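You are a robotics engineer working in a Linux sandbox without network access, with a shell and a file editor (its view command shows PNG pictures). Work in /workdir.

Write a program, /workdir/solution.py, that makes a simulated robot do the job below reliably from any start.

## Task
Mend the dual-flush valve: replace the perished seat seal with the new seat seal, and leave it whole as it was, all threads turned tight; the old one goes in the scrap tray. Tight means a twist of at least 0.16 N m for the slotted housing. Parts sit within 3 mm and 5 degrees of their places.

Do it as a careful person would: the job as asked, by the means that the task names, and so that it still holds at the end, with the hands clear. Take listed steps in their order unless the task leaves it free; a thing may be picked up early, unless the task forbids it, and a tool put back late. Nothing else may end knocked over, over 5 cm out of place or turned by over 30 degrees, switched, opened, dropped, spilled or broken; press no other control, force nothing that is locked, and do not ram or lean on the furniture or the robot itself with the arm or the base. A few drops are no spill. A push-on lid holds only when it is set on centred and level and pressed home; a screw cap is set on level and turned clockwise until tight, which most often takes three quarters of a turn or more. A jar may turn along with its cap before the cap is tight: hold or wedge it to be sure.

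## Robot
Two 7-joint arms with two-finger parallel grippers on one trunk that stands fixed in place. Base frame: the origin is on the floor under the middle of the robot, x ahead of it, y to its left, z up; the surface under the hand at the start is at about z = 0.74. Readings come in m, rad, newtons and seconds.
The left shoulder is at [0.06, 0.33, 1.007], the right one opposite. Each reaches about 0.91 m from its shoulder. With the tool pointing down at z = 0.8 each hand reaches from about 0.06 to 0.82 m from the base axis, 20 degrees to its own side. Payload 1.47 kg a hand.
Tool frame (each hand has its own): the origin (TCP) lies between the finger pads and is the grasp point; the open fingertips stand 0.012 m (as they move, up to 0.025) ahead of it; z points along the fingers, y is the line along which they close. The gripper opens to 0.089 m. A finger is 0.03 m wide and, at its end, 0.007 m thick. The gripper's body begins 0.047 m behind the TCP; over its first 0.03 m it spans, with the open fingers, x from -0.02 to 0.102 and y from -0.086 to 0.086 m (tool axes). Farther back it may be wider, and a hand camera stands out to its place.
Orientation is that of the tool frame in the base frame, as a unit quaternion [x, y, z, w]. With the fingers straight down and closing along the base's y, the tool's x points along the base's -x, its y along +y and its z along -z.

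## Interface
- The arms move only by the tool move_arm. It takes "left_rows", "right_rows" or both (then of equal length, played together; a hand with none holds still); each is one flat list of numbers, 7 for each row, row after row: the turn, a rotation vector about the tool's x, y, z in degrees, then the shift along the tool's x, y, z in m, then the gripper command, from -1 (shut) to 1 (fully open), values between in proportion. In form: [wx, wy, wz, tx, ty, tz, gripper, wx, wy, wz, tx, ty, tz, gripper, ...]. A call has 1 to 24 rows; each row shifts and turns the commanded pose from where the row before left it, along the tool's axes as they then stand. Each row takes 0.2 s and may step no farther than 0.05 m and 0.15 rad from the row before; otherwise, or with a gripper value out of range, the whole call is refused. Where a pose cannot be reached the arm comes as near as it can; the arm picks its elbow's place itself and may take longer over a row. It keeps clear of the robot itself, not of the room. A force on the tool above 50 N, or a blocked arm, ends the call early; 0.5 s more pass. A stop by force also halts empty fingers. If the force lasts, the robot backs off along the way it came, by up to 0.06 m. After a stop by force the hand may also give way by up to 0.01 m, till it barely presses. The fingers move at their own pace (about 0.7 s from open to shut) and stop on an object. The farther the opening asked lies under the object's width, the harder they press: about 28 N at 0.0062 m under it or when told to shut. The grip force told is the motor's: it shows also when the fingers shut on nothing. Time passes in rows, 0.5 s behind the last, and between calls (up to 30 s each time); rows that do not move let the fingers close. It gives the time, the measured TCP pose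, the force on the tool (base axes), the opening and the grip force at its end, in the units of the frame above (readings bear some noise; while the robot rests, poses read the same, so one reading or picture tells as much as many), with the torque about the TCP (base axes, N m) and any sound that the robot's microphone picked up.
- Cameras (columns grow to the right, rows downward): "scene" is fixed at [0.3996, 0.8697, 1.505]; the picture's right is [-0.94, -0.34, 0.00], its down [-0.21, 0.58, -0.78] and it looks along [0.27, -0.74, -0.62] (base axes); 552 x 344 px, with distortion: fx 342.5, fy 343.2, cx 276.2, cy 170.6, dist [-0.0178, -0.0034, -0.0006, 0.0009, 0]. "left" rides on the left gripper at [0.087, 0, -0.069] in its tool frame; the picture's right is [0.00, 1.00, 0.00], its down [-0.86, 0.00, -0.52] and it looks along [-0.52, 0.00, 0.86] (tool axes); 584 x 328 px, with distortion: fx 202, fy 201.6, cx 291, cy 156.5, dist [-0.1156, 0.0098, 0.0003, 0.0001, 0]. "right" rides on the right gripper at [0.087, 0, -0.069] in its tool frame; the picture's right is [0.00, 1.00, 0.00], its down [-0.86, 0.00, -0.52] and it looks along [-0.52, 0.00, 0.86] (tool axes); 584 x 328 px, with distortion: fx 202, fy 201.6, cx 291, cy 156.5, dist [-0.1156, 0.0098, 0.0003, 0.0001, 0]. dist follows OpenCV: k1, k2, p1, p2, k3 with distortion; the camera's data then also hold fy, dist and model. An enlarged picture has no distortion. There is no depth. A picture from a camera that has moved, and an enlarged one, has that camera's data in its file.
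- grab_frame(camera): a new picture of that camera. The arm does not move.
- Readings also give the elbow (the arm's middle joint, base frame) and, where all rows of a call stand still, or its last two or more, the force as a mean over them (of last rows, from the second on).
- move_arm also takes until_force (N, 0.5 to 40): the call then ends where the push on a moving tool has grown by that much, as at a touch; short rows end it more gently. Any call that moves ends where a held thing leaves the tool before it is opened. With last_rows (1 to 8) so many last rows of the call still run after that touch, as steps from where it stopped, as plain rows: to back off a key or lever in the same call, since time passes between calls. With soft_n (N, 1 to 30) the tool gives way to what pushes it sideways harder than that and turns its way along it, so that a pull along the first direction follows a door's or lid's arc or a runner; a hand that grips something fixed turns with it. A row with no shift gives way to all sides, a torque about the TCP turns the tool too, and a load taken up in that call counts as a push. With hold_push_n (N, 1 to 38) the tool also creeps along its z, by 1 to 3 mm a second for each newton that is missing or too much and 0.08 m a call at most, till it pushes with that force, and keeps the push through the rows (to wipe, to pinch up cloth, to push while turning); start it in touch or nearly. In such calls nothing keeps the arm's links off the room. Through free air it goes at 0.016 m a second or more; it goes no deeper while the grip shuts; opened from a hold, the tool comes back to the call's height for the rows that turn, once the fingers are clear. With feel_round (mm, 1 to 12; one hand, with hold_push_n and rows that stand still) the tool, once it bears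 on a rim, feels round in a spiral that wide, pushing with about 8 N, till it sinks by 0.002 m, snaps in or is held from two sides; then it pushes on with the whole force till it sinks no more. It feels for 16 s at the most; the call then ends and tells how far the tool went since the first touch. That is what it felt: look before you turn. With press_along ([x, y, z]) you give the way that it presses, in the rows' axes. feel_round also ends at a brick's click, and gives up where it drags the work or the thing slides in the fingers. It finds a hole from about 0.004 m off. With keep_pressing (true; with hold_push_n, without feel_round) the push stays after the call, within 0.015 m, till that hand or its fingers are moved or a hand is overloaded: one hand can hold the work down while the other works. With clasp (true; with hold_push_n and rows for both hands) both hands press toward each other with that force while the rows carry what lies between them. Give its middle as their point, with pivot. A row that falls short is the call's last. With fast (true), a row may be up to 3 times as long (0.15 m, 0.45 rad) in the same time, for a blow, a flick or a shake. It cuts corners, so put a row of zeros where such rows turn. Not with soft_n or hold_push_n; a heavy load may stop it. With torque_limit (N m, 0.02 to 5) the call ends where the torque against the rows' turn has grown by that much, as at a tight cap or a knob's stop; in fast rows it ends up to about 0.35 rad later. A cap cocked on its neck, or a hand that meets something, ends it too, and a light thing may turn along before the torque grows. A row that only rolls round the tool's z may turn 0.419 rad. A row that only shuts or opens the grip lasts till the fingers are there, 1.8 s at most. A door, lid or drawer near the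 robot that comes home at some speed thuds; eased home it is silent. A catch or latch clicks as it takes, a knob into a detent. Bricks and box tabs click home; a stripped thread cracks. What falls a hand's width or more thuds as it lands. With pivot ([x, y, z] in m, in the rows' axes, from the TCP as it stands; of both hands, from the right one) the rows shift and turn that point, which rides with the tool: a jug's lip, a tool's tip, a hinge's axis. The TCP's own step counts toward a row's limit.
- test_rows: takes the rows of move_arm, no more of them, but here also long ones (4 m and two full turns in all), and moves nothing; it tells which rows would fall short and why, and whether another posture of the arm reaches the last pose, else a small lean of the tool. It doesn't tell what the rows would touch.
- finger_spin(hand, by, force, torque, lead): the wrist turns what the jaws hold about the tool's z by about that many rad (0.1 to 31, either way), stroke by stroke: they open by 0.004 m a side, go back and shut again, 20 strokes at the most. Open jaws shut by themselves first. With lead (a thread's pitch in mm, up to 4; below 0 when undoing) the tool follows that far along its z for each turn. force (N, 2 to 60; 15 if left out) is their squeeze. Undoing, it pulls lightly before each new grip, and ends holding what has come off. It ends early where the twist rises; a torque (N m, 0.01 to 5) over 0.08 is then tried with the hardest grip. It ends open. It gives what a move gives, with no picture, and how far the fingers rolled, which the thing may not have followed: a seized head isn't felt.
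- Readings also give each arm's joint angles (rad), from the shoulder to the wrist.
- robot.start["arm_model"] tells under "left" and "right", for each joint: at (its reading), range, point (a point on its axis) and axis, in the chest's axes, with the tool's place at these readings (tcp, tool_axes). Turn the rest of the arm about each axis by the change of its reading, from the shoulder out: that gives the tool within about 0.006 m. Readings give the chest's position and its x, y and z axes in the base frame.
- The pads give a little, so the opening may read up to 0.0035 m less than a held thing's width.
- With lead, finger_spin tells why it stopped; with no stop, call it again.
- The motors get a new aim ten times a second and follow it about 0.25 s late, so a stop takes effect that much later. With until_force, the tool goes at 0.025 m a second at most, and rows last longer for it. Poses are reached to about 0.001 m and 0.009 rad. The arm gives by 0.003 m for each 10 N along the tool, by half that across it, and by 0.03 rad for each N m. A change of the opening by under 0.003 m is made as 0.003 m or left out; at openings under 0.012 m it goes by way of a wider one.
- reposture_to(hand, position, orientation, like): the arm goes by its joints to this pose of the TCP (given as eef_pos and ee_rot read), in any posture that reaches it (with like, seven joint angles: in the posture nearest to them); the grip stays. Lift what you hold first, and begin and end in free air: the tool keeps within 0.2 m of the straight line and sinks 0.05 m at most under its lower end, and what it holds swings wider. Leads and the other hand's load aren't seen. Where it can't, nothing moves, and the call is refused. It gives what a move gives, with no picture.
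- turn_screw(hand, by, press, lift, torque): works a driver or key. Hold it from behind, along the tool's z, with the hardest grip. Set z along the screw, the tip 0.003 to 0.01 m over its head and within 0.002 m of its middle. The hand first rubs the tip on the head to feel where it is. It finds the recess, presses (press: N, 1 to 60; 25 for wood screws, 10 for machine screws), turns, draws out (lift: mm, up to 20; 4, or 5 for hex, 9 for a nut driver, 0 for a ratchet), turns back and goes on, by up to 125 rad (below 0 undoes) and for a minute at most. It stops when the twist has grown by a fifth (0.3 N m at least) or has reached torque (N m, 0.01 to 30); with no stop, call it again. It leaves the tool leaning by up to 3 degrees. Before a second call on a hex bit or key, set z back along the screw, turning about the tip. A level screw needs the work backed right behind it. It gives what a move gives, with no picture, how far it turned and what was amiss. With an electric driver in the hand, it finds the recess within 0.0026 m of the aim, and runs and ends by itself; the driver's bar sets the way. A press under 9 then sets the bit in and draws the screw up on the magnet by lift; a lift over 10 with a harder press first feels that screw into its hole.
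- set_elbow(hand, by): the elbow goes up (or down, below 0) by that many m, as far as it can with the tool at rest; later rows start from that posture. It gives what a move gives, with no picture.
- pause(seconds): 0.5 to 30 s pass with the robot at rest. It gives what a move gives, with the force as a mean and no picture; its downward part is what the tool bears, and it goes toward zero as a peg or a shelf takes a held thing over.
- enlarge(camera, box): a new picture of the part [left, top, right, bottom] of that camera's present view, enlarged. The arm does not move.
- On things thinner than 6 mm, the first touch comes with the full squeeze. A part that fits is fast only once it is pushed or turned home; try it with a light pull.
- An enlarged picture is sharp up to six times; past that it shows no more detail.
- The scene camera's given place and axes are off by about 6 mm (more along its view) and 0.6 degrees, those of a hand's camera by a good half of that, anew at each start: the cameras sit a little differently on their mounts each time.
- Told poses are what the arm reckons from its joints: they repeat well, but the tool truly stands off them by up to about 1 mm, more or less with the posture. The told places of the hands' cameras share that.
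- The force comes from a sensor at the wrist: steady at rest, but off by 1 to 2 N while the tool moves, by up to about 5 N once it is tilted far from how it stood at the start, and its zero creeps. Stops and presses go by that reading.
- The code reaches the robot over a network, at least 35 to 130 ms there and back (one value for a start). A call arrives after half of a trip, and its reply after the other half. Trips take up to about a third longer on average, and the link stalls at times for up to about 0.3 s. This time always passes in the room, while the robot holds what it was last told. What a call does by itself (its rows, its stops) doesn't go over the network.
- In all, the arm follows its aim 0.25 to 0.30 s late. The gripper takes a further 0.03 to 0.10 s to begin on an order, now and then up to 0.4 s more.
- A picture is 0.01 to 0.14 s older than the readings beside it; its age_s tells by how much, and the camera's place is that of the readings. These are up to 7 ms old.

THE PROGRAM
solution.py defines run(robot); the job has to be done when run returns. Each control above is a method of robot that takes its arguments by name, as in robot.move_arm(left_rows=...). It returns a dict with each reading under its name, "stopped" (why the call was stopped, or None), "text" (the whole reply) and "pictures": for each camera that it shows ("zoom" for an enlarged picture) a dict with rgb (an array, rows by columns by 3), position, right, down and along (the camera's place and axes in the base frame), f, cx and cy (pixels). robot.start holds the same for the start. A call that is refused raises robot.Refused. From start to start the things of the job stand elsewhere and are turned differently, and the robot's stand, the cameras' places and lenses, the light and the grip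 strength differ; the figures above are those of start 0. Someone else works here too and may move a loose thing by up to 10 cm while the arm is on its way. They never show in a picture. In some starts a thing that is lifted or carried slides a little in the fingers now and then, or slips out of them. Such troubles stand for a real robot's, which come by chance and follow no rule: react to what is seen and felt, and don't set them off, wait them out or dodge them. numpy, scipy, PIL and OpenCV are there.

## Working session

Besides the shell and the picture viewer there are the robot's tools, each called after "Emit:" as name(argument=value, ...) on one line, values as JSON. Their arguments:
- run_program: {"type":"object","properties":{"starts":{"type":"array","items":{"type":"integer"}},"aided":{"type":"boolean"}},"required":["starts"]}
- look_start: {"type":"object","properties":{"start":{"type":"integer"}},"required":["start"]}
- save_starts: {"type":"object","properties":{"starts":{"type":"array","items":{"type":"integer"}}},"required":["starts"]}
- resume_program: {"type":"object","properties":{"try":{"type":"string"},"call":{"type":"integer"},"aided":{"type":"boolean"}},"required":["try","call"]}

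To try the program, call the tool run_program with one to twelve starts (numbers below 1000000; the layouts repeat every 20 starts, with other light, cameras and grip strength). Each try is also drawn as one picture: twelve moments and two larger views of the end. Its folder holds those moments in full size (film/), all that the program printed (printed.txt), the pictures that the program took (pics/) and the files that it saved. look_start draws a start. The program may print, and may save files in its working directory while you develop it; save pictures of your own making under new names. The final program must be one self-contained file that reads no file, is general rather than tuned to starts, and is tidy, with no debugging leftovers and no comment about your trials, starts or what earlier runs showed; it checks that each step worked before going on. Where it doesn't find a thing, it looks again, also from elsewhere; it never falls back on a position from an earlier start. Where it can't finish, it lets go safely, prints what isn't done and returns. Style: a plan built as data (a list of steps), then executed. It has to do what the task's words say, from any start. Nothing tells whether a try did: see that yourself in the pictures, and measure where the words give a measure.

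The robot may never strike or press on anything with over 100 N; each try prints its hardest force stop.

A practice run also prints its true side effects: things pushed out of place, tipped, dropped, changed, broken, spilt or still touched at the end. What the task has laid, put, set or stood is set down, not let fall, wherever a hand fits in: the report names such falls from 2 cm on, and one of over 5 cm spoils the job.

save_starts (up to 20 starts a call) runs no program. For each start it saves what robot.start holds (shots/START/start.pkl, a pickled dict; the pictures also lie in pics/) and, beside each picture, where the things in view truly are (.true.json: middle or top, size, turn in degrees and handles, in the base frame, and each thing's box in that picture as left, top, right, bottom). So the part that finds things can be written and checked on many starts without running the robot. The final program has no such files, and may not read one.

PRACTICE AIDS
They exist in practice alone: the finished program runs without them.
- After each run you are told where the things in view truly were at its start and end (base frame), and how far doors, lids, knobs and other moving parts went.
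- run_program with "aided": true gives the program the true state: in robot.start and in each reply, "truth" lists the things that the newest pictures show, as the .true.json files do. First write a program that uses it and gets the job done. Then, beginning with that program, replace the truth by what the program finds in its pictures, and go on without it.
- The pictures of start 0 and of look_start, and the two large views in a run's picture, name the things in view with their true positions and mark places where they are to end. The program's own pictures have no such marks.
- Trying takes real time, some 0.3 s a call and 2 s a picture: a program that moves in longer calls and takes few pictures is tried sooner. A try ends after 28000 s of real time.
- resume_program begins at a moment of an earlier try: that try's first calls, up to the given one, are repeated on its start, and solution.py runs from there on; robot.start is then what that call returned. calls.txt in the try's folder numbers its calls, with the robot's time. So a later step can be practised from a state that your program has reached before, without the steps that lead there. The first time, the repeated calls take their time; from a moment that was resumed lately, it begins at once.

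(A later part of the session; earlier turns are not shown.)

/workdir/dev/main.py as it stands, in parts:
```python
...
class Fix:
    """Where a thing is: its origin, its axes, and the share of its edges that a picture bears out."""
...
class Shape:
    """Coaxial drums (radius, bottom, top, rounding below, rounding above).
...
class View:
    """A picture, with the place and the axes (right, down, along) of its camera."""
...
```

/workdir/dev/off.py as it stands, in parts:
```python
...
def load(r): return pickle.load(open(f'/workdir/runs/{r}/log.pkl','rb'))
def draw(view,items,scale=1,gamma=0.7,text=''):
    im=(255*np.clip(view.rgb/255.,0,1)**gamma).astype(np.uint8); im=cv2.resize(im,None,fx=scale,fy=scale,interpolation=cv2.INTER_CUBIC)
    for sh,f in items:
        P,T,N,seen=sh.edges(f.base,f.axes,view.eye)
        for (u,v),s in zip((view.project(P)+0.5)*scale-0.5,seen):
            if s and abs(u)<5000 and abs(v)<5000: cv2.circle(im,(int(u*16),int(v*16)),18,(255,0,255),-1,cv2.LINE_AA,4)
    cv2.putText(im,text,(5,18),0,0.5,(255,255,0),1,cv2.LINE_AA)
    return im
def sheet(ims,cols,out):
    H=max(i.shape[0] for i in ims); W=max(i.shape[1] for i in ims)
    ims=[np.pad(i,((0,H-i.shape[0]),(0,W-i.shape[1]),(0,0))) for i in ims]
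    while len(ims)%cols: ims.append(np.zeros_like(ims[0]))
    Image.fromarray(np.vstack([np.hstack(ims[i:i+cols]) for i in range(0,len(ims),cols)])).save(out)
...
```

View /workdir/m.png

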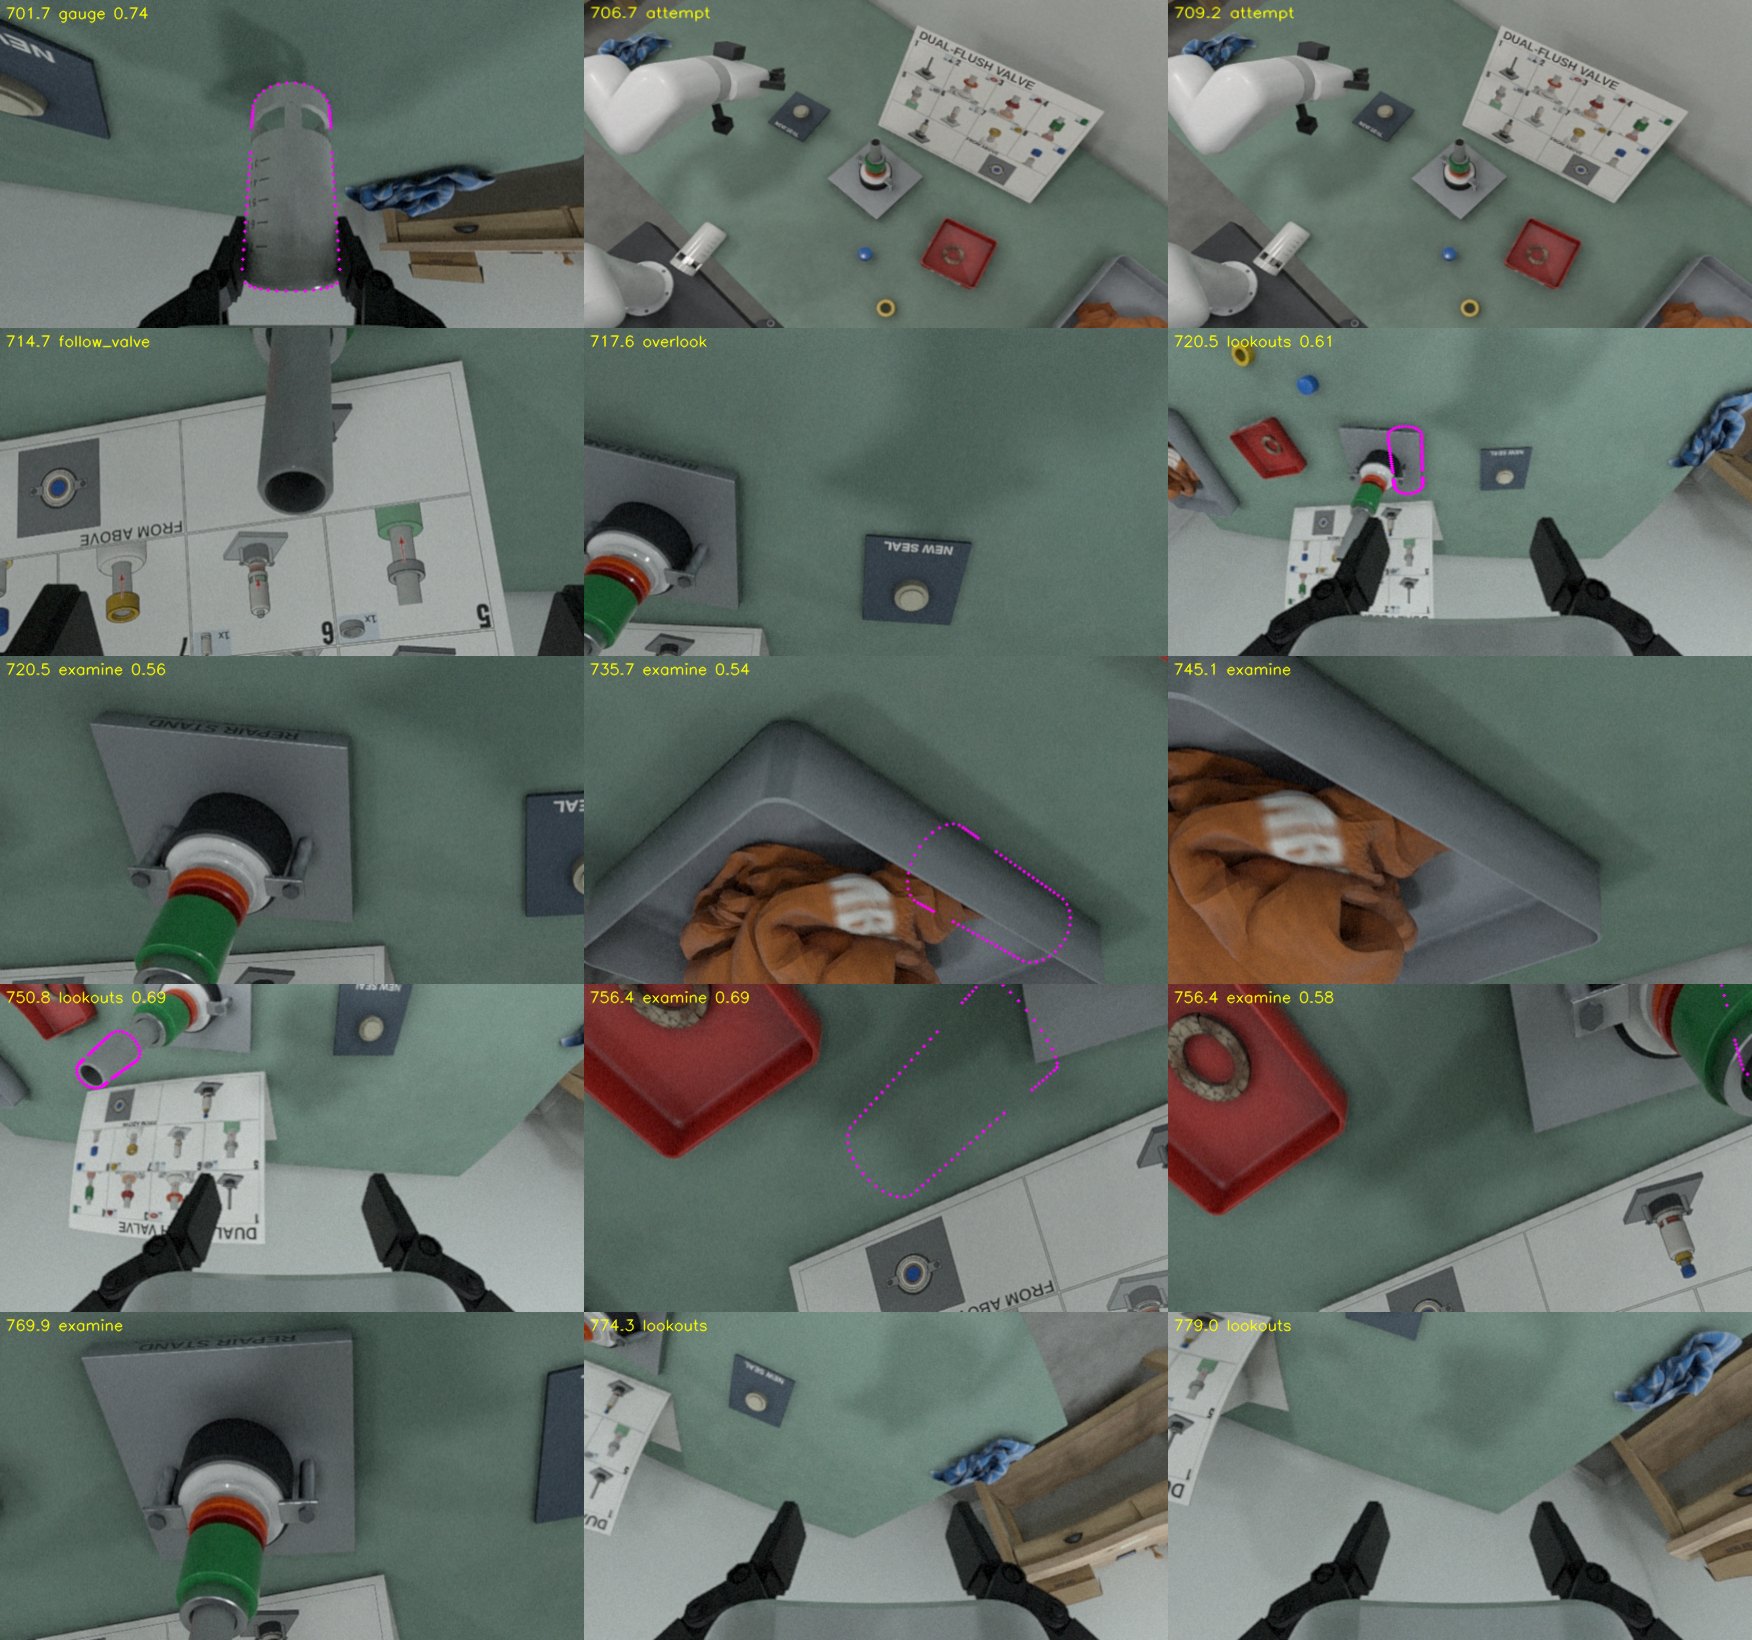

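```bash
cd /workdir; awk '/# fit the housing/,/# screw the/' runs/052_start125/dev.txt | cut -c1-170 | grep -v "exam.*NONE" | sed -n 36,80p
cat > /tmp/gaps.py <<'E'
import glob,pickle,numpy as np,collections
D=collections.defaultdict(list)
for f in sorted(glob.glob('/workdir/runs/0[45]*/calls.pkl')):
    C=pickle.load(open(f,'rb')); prev={'left':0,'right':0}
    for n,step,k,rep in C:
        for s in prev:
            g=rep.get(s+'_gripper_force')
            if g is None: continue
            if g>8 and prev[s]<2: D[step].append(round(rep[s+'_finger_gap']*1e3,1))
            prev[s]=g
for k,v in D.items(): print(k,sorted(collections.Counter(v).items()))
E
python3 /tmp/gaps.py; python3 - <<'E'
import glob,json
ys=[]
for f in sorted(glob.glob('/workdir/shots/*/pics/*scene.true.json')):
    J=json.load(open(f)); J=J if isinstance(J,list) else J.get('things',J)
    for t in J:
        if t['name']=='repair stand': ys.append(t.get('yaw',t.get('turn')))
print(ys)
E
```

```text
  spot slotted h t=887.9 NONE true=([0.212, 0.313, 0.769], 90) seen=True
  spot slotted h t=897.5 q=0.59 tilt=90.0 err=[899.2, -354.1, 0.4] T=90 yaw=-80.0 ax=180
  spot slotted h t=903.1 q=0.56 tilt=90.0 err=[931.3, -275.1, 0.4] T=90 yaw=-80.0 ax=0
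  spot slotted h t=910.3 q=0.52 tilt=90.0 err=[937.0, -272.1, 0.4] T=90 yaw=-80.0 ax=0
  spot slotted h t=932.1 q=0.61 tilt=90.0 err=[-1.4, -2.8, 0.4] T=90 yaw=-80.0 ax=20
   ! t=939.2 ['test_rows', 'right hand would fall short: row 1, 2 (row 1: the arm would meet the other arm; short by 0.119 m and 0.192 rad; no clear posture reaches the l
  exam slotted h t=939.2 q=0.57 tilt=90.0 err=[0.9, 0.2, -0.9] T=90 yaw=-80.0 ax=10
   ! t=939.2 ['test_rows', 'right hand would fall short: row 1, 2 (row 1: the arm would meet the other arm; short by 0.018 m and 0.157 rad; no clear posture reaches the l
   ! t=939.2 ['test_rows', 'right hand would fall short: row 1, 2 (row 1: the arm would meet the other arm; short by 0.031 m and 0.349 rad; no clear posture reaches the l
   ! t=939.2 ['test_rows', 'right hand would fall short: row 1, 2, 3 (row 1: joint 7 at its end (1 is at the shoulder); short by 0.014 m and 0.384 rad; no clear posture r
   ! t=939.2 ['test_rows', 'right hand would fall short: row 2 (row 2: the arm would meet the other arm; short by 0.252 m and 0.017 rad; no clear posture reaches the last
   ! t=939.2 ['test_rows', 'right hand would fall short: row 1, 2, 3 (row 1: joint 7 at its end (1 is at the shoulder); short by 0.012 m and 0.297 rad; no clear posture r
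   ! t=939.2 ['test_rows', 'right hand would fall short: row 1, 2, 3 (row 1: joint 7 at its end (1 is at the shoulder); short by 0.013 m and 0.297 rad; no clear posture r
   ! t=939.2 ['test_rows', 'right hand would fall short: row 1, 2, 3 (row 1: joint 7 at its end (1 is at the shoulder); short by 0.015 m and 0.401 rad; no clear posture r
   ! t=939.2 ['test_rows', 'right hand would fall short: row 1, 2 (row 1: the arm would meet the other arm; short by 0.026 m and 0.279 rad; no clear posture reaches the l
   ! t=939.2 ['test_rows', 'right hand would fall short: row 1, 2 (row 1: the arm would meet the other arm; short by 0.013 m and 0.105 rad; no clear posture reaches the l
Trouble while trying to fit the housing: the hand can't get at the place of the slotted housing
  mouth g=0.91 q=0.77 shift [0.9, -0.0, 0.0] err [1.1, 0.4, -0.2]
  spot slotted h t=961.6 q=0.68 tilt=90.0 err=[-0.2, -2.4, 0.4] T=90 yaw=-80.0 ax=-160
   ! t=961.6 ['test_rows', 'right hand would fall short: row 1, 2 (row 1: the arm would meet the other arm; short by 0.115 m and 0.192 rad; no clear posture reaches the l
  exam slotted h t=961.6 q=0.63 tilt=90.0 err=[1.4, 0.6, -1.5] T=90 yaw=-80.0 ax=10
   ! t=961.6 ['test_rows', 'right hand would fall short: row 1, 2, 3 (row 1: joint 7 at its end (1 is at the shoulder); short by 0.014 m and 0.401 rad; no clear posture r
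   ! t=961.6 ['test_rows', 'right hand would fall short: row 1, 2, 3 (row 1: joint 7 at its end (1 is at the shoulder); short by 0.013 m and 0.314 rad; no clear posture r
   ! t=961.6 ['test_rows', 'right hand would fall short: row 1, 2 (row 1: the arm would meet the other arm; short by 0.017 m and 0.157 rad; no clear posture reaches the l
   ! t=961.6 ['test_rows', 'right hand would fall short: row 1, 2, 3 (row 1: joint 7 at its end (1 is at the shoulder); short by 0.014 m and 0.314 rad; no clear posture r
   ! t=961.6 ['test_rows', 'right hand would fall short: row 1, 2, 3 (row 1: joint 7 at its end (1 is at the shoulder); short by 0.015 m and 0.436 rad; no clear posture r
   ! t=961.6 ['test_rows', 'right hand would fall short: row 1, 2 (row 1: the arm would meet the other arm; short by 0.029 m and 0.332 rad; no clear posture reaches the l
   ! t=961.6 ['test_rows', 'right hand would fall short: row 2 (row 2: the arm would meet the other arm; short by 0.248 m and 0.0 rad; no clear posture reaches the last p
   ! t=961.6 ['test_rows', 'right hand would fall short: row 1, 2 (row 1: the arm would meet the other arm; short by 0.023 m and 0.262 rad; no clear posture reaches the l
   ! t=961.6 ['test_rows', 'right hand would fall short: row 1, 2 (row 1: the arm would meet the other arm; short by 0.01 m and 0.087 rad; no clear posture reaches the la
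Trouble while trying to fit the housing: the hand can't get at the place of the slotted housing
  mouth g=0.88 q=0.74 shift [0.7, 0.0, 0.0] err [0.9, 0.5, -0.2]
  spot slotted h t=983.1 q=0.66 tilt=90.0 err=[0.6, -5.2, 0.4] T=90 yaw=-80.0 ax=20
   ! t=983.1 ['test_rows', 'right hand would fall short: row 1, 2 (row 1: the arm would meet the other arm; short by 0.113 m and 0.192 rad; no clear posture reaches the l
  exam slotted h t=983.1 q=0.62 tilt=90.0 err=[0.2, 1.3, -1.0] T=90 yaw=-80.0 ax=10
   ! t=983.1 ['test_rows', 'right hand would fall short: row 1, 2, 3 (row 1: joint 7 at its end (1 is at the shoulder); short by 0.014 m and 0.401 rad; no clear posture r
   ! t=983.1 ['test_rows', 'right hand would fall short: row 1, 2, 3 (row 1: joint 7 at its end (1 is at the shoulder); short by 0.013 m and 0.314 rad; no clear posture r
   ! t=983.1 ['test_rows', 'right hand would fall short: row 1, 2, 3 (row 1: joint 7 at its end (1 is at the shoulder); short by 0.013 m and 0.314 rad; no clear posture r
   ! t=983.1 ['test_rows', 'right hand would fall short: row 1, 2, 3 (row 1: joint 7 at its end (1 is at the shoulder); short by 0.015 m and 0.436 rad; no clear posture r
   ! t=983.1 ['test_rows', 'right hand would fall short: row 1, 2 (row 1: the arm would meet the other arm; short by 0.015 m and 0.14 rad; no clear posture reaches the la
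   ! t=983.1 ['test_rows', 'right hand would fall short: row 1, 2 (row 1: the arm would meet the other arm; short by 0.028 m and 0.332 rad; no clear posture reaches the l
   ! t=983.1 ['test_rows', 'right hand would fall short: row 2 (row 2: the arm would meet the other arm; short by 0.247 m and 0.0 rad; no clear posture reaches the last p
   ! t=983.1 ['test_rows', 'right hand would fall short: row 1, 2 (row 1: the arm would meet the other arm; short by 0.022 m and 0.244 rad; no clear posture reaches the l
   ! t=983.1 ['test_rows', 'right hand would fall short: row 1, 2 (row 1: the arm would meet the other arm; short by 0.008 m and 0.07 rad; no clear posture reaches the la
Trouble while trying to fit the housing: the hand can't get at the place of the slotted housing
probe [(48.1, 1), (48.4, 1)]
take off the top cap [(30.3, 2), (30.4, 26), (30.5, 5), (30.7, 18), (30.8, 27), (30.9, 4), (31.0, 2), (33.6, 1)]
take off the stop collar [(37.1, 5), (37.2, 14), (37.3, 5), (37.4, 4), (37.5, 4), (37.6, 17), (37.8, 3), (37.9, 5), (38.0, 10), (38.1, 14), (38.2, 2)]
unscrew the housing [(57.5, 26), (57.6, 44), (57.7, 17), (57.8, 3), (57.9, 18), (58.0, 73), (58.1, 35)]
take off the housing [(57.5, 12), (57.6, 20), (57.7, 8), (57.8, 1), (57.9, 3), (58.0, 29), (58.1, 7), (58.3, 1), (58.4, 1), (58.9, 2), (59.5, 1)]
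take off the ballast ring [(35.1, 7), (35.2, 10), (35.3, 3), (35.5, 6), (35.6, 13), (35.7, 10), (35.8, 4), (35.9, 4), (36.0, 17), (36.1, 6)]
take off the float [(43.9, 1), (44.0, 12), (44.1, 7), (44.2, 2), (44.3, 3), (44.4, 9), (44.5, 2), (44.6, 3), (44.7, 6), (44.8, 27), (44.9, 2), (45.0, 2), (46.0, 1)]
take off the lift disc [(31.1, 1), (31.2, 10), (31.3, 6), (31.4, 2), (31.5, 10), (31.6, 15), (31.7, 5), (31.8, 5), (31.9, 8), (32.0, 11), (32.1, 5)]
lay the perished seal in the scrap tray [(30.0, 6), (30.4, 23), (30.7, 13), (30.8, 1), (31.1, 2), (31.4, 1), (31.6, 3), (31.9, 1), (46.9, 2), (47.1, 2), (47.2, 6), (47.3, 7), (47.4, 1), (47.5, 9), (47.6, 7), (47.7, 8), (47.9, 7), (48.0, 14), (48.1, 6)]
fit the new seal [(39.5, 1), (39.6, 1), (46.7, 1), (46.8, 1), (47.1, 2), (47.2, 7), (47.3, 10), (47.4, 2), (47.5, 6), (47.6, 11), (47.7, 7), (47.9, 4), (48.0, 7), (48.1, 3), (48.3, 1)]
fit the lift disc [(0.0, 1), (31.2, 8), (31.3, 2), (31.4, 1), (31.5, 6), (31.6, 11), (31.7, 5), (31.8, 5), (31.9, 7), (32.0, 11), (32.1, 5), (45.5, 1), (46.0, 1)]
fit the float [(43.9, 1), (44.0, 6), (44.1, 5), (44.2, 2), (44.3, 3), (44.4, 19), (44.5, 5), (44.6, 1), (44.7, 3), (44.8, 19), (45.0, 2)]
fit the ballast ring [(21.7, 1), (21.8, 1), (22.0, 1), (35.1, 5), (35.2, 8), (35.3, 2), (35.5, 6), (35.6, 14), (35.7, 8), (35.8, 1), (35.9, 3), (36.0, 12), (36.1, 3), (37.2, 1), (37.6, 1), (38.1, 3)]
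fit the housing [(57.5, 9), (57.6, 16), (57.7, 9), (57.8, 1), (57.9, 2), (58.0, 18), (58.1, 5), (58.3, 2), (58.4, 1), (58.9, 1), (59.2, 1)]
screw the housing tight [(56.8, 1), (57.5, 18), (57.6, 28), (57.7, 17), (57.8, 1), (57.9, 13), (58.0, 54), (58.1, 24)]
fit the stop collar [(21.6, 2), (37.1, 3), (37.2, 13), (37.3, 2), (37.4, 2), (37.5, 2), (37.6, 11), (37.7, 1), (37.8, 2), (37.9, 3), (38.0, 5), (38.1, 11), (38.2, 1)]
press on the top cap [(21.5, 1), (22.0, 1), (30.3, 2), (30.4, 18), (30.5, 3), (30.7, 13), (30.8, 16), (30.9, 2), (31.0, 1), (31.1, 1)]
trial 0 [(47.2, 1), (47.4, 1)]
trial 1 [(46.6, 1), (48.0, 1), (48.1, 1)]
trial 2 [(47.7, 1)]
trial 5 [(48.1, 1), (48.4, 1)]
trial 7 [(40.3, 1), (47.7, 1), (48.4, 1)]
trial 8 [(47.2, 1), (47.7, 1), (48.5, 1)]
trial 9 [(47.6, 1), (47.7, 1)]
trial 10 [(48.1, 1)]
trial 11 [(47.4, 1), (47.6, 1)]
trial 12 [(47.4, 1), (48.1, 1)]
trial 14 [(48.0, 1), (48.1, 1)]
trial 15 [(47.7, 1), (48.0, 1)]
trial 17 [(48.5, 1)]
trial 6 [(46.8, 1)]
trial 13 [(47.6, 1)]
trial 16 [(47.6, 1)]
trial 18 [(47.2, 1)]
trial 19 [(48.0, 1)]
[]
```

```bash
cd /workdir; cat dev/off.py; python3 - <<'E'
import glob,pickle
ys={}
for f in sorted(glob.glob('/workdir/runs/0[345]*/log.pkl')):
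    s=int(f.split('_start')[1].split('/')[0])%20
    if s in ys: continue
    L=pickle.load(open(f,'rb'))
    for e in L:
        if 'repair stand' in e['truth']:
            t=e['truth']['repair stand']; ys[s]=(t['centre'],t['yaw'],t.get('size')); break
for k in sorted(ys): print(k,ys[k])
E
```

```text
import sys,pickle,json; sys.path.insert(0,'/workdir/dev')
from p1 import *
from PIL import Image
PARTS={'cap':CAP,'collar':COLLAR,'housing':HOUSING,'ring':RING,'float':FLOAT,'disc':DISC,'old':OLD_SEAL,'new':NEW_SEAL}
def load(r): return pickle.load(open(f'/workdir/runs/{r}/log.pkl','rb'))
def draw(view,items,scale=1,gamma=0.7,text=''):
    im=(255*np.clip(view.rgb/255.,0,1)**gamma).astype(np.uint8); im=cv2.resize(im,None,fx=scale,fy=scale,interpolation=cv2.INTER_CUBIC)
    for sh,f in items:
        P,T,N,seen=sh.edges(f.base,f.axes,view.eye)
        for (u,v),s in zip((view.project(P)+0.5)*scale-0.5,seen):
            if s and abs(u)<5000 and abs(v)<5000: cv2.circle(im,(int(u*16),int(v*16)),18,(255,0,255),-1,cv2.LINE_AA,4)
    cv2.putText(im,text,(5,18),0,0.5,(255,255,0),1,cv2.LINE_AA)
    return im
def sheet(ims,cols,out):
    H=max(i.shape[0] for i in ims); W=max(i.shape[1] for i in ims)
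    ims=[np.pad(i,((0,H-i.shape[0]),(0,W-i.shape[1]),(0,0))) for i in ims]
    while len(ims)%cols: ims.append(np.zeros_like(ims[0]))
    Image.fromarray(np.vstack([np.hstack(ims[i:i+cols]) for i in range(0,len(ims),cols)])).save(out)
def calib(pic,p,R):
    t=View(pic); eye,axes=R.T@(t.eye-p),R.T@t.axes; v=View(pic,eye,axes)
    sh=lattice((-0.009,0.009,0.0015),(-0.009,0.009,0.0015),(-0.012,0.012,0.003))@axes.T
    g=match(v,OpenFingers(),None,sh,slack=0.0012)
    f=fit(v,OpenFingers(),g,[0.005]*3,[0.35]*3,Fix(np.zeros(3)))
    return f.axes.T@(eye-f.base),f.axes.T@axes,g,f,v,eye,axes
0 ([0.61, 0.16, 0.859], -90.0, [0.16, 0.16, 0.239])
1 ([0.66, -0.19, 0.859], -90.0, [0.16, 0.16, 0.239])
2 ([0.61, -0.04, 0.859], -90.0, [0.16, 0.16, 0.239])
3 ([0.61, -0.04, 0.859], -90.0, [0.16, 0.16, 0.239])
4 ([0.66, -0.19, 0.859], -90.0, [0.16, 0.16, 0.239])
5 ([0.61, 0.16, 0.859], -90.0, [0.16, 0.16, 0.239])
6 ([0.61, -0.34, 0.859], -90.0, [0.16, 0.16, 0.239])
7 ([0.61, 0.06, 0.859], -90.0, [0.16, 0.16, 0.239])
8 ([0.66, -0.09, 0.859], -90.0, [0.16, 0.16, 0.239])
9 ([0.61, -0.04, 0.859], -90.0, [0.16, 0.16, 0.239])
10 ([0.66, -0.19, 0.859], -90.0, [0.16, 0.16, 0.239])
11 ([0.61, 0.06, 0.859], -90.0, [0.16, 0.16, 0.239])
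12 ([0.61, 0.26, 0.859], -90.0, [0.16, 0.16, 0.239])
13 ([0.71, 0.16, 0.859], -90.0, [0.16, 0.16, 0.239])
14 ([0.61, -0.04, 0.859], -90.0, [0.16, 0.16, 0.239])
15 ([0.66, -0.09, 0.859], -90.0, [0.16, 0.16, 0.239])
16 ([0.61, -0.09, 0.859], -90.0, [0.16, 0.16, 0.239])
17 ([0.66, -0.09, 0.859], -90.0, [0.16, 0.16, 0.239])
18 ([0.61, 0.01, 0.859], -90.0, [0.16, 0.16, 0.239])
19 ([0.66, -0.19, 0.859], -90.0, [0.16, 0.16, 0.239])
```

```bash
cd /workdir; cat > /tmp/ob.py <<'E'
import sys; sys.path.insert(0,'/workdir/dev')
from off import *
L=load('052_start125'); ims=[]
T=[e for e in L if 'repair stand' in e['truth']][0]['truth']['repair stand']['centre']; c=np.array([T[0],T[1],0.74])
def sh(r,a,b): return Shape(((r,a,b,0.0005,0.0005),))
sel=[e for e in L if e['tag']=='examine' and e['t'] in (720.5,769.9)]+[e for e in L if e['tag']=='measure_on_tube'][:1]+[e for e in L if e['tag']=='measure' and 'ring' in e['step']][1:3]
for e in sel:
    p,R=e['pose']; eye,ax=e['mount']; v=View(e['pic'],p+R@eye,R@ax)
    items=[(sh(0.038,0.018,0.055),Fix(c)),(sh(0.034,0.055,0.066),Fix(c))]+[(sh(0.005,0.018,0.073),Fix(c+[0,s*0.048,0])) for s in(-1,1)]
    ims.append(draw(v,items,1.5,0.6,f"{e['t']} {e['tag']}"))
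sheet(ims,2,'/workdir/m.png')
E
python3 /tmp/ob.py
```

```text
(no output)
```

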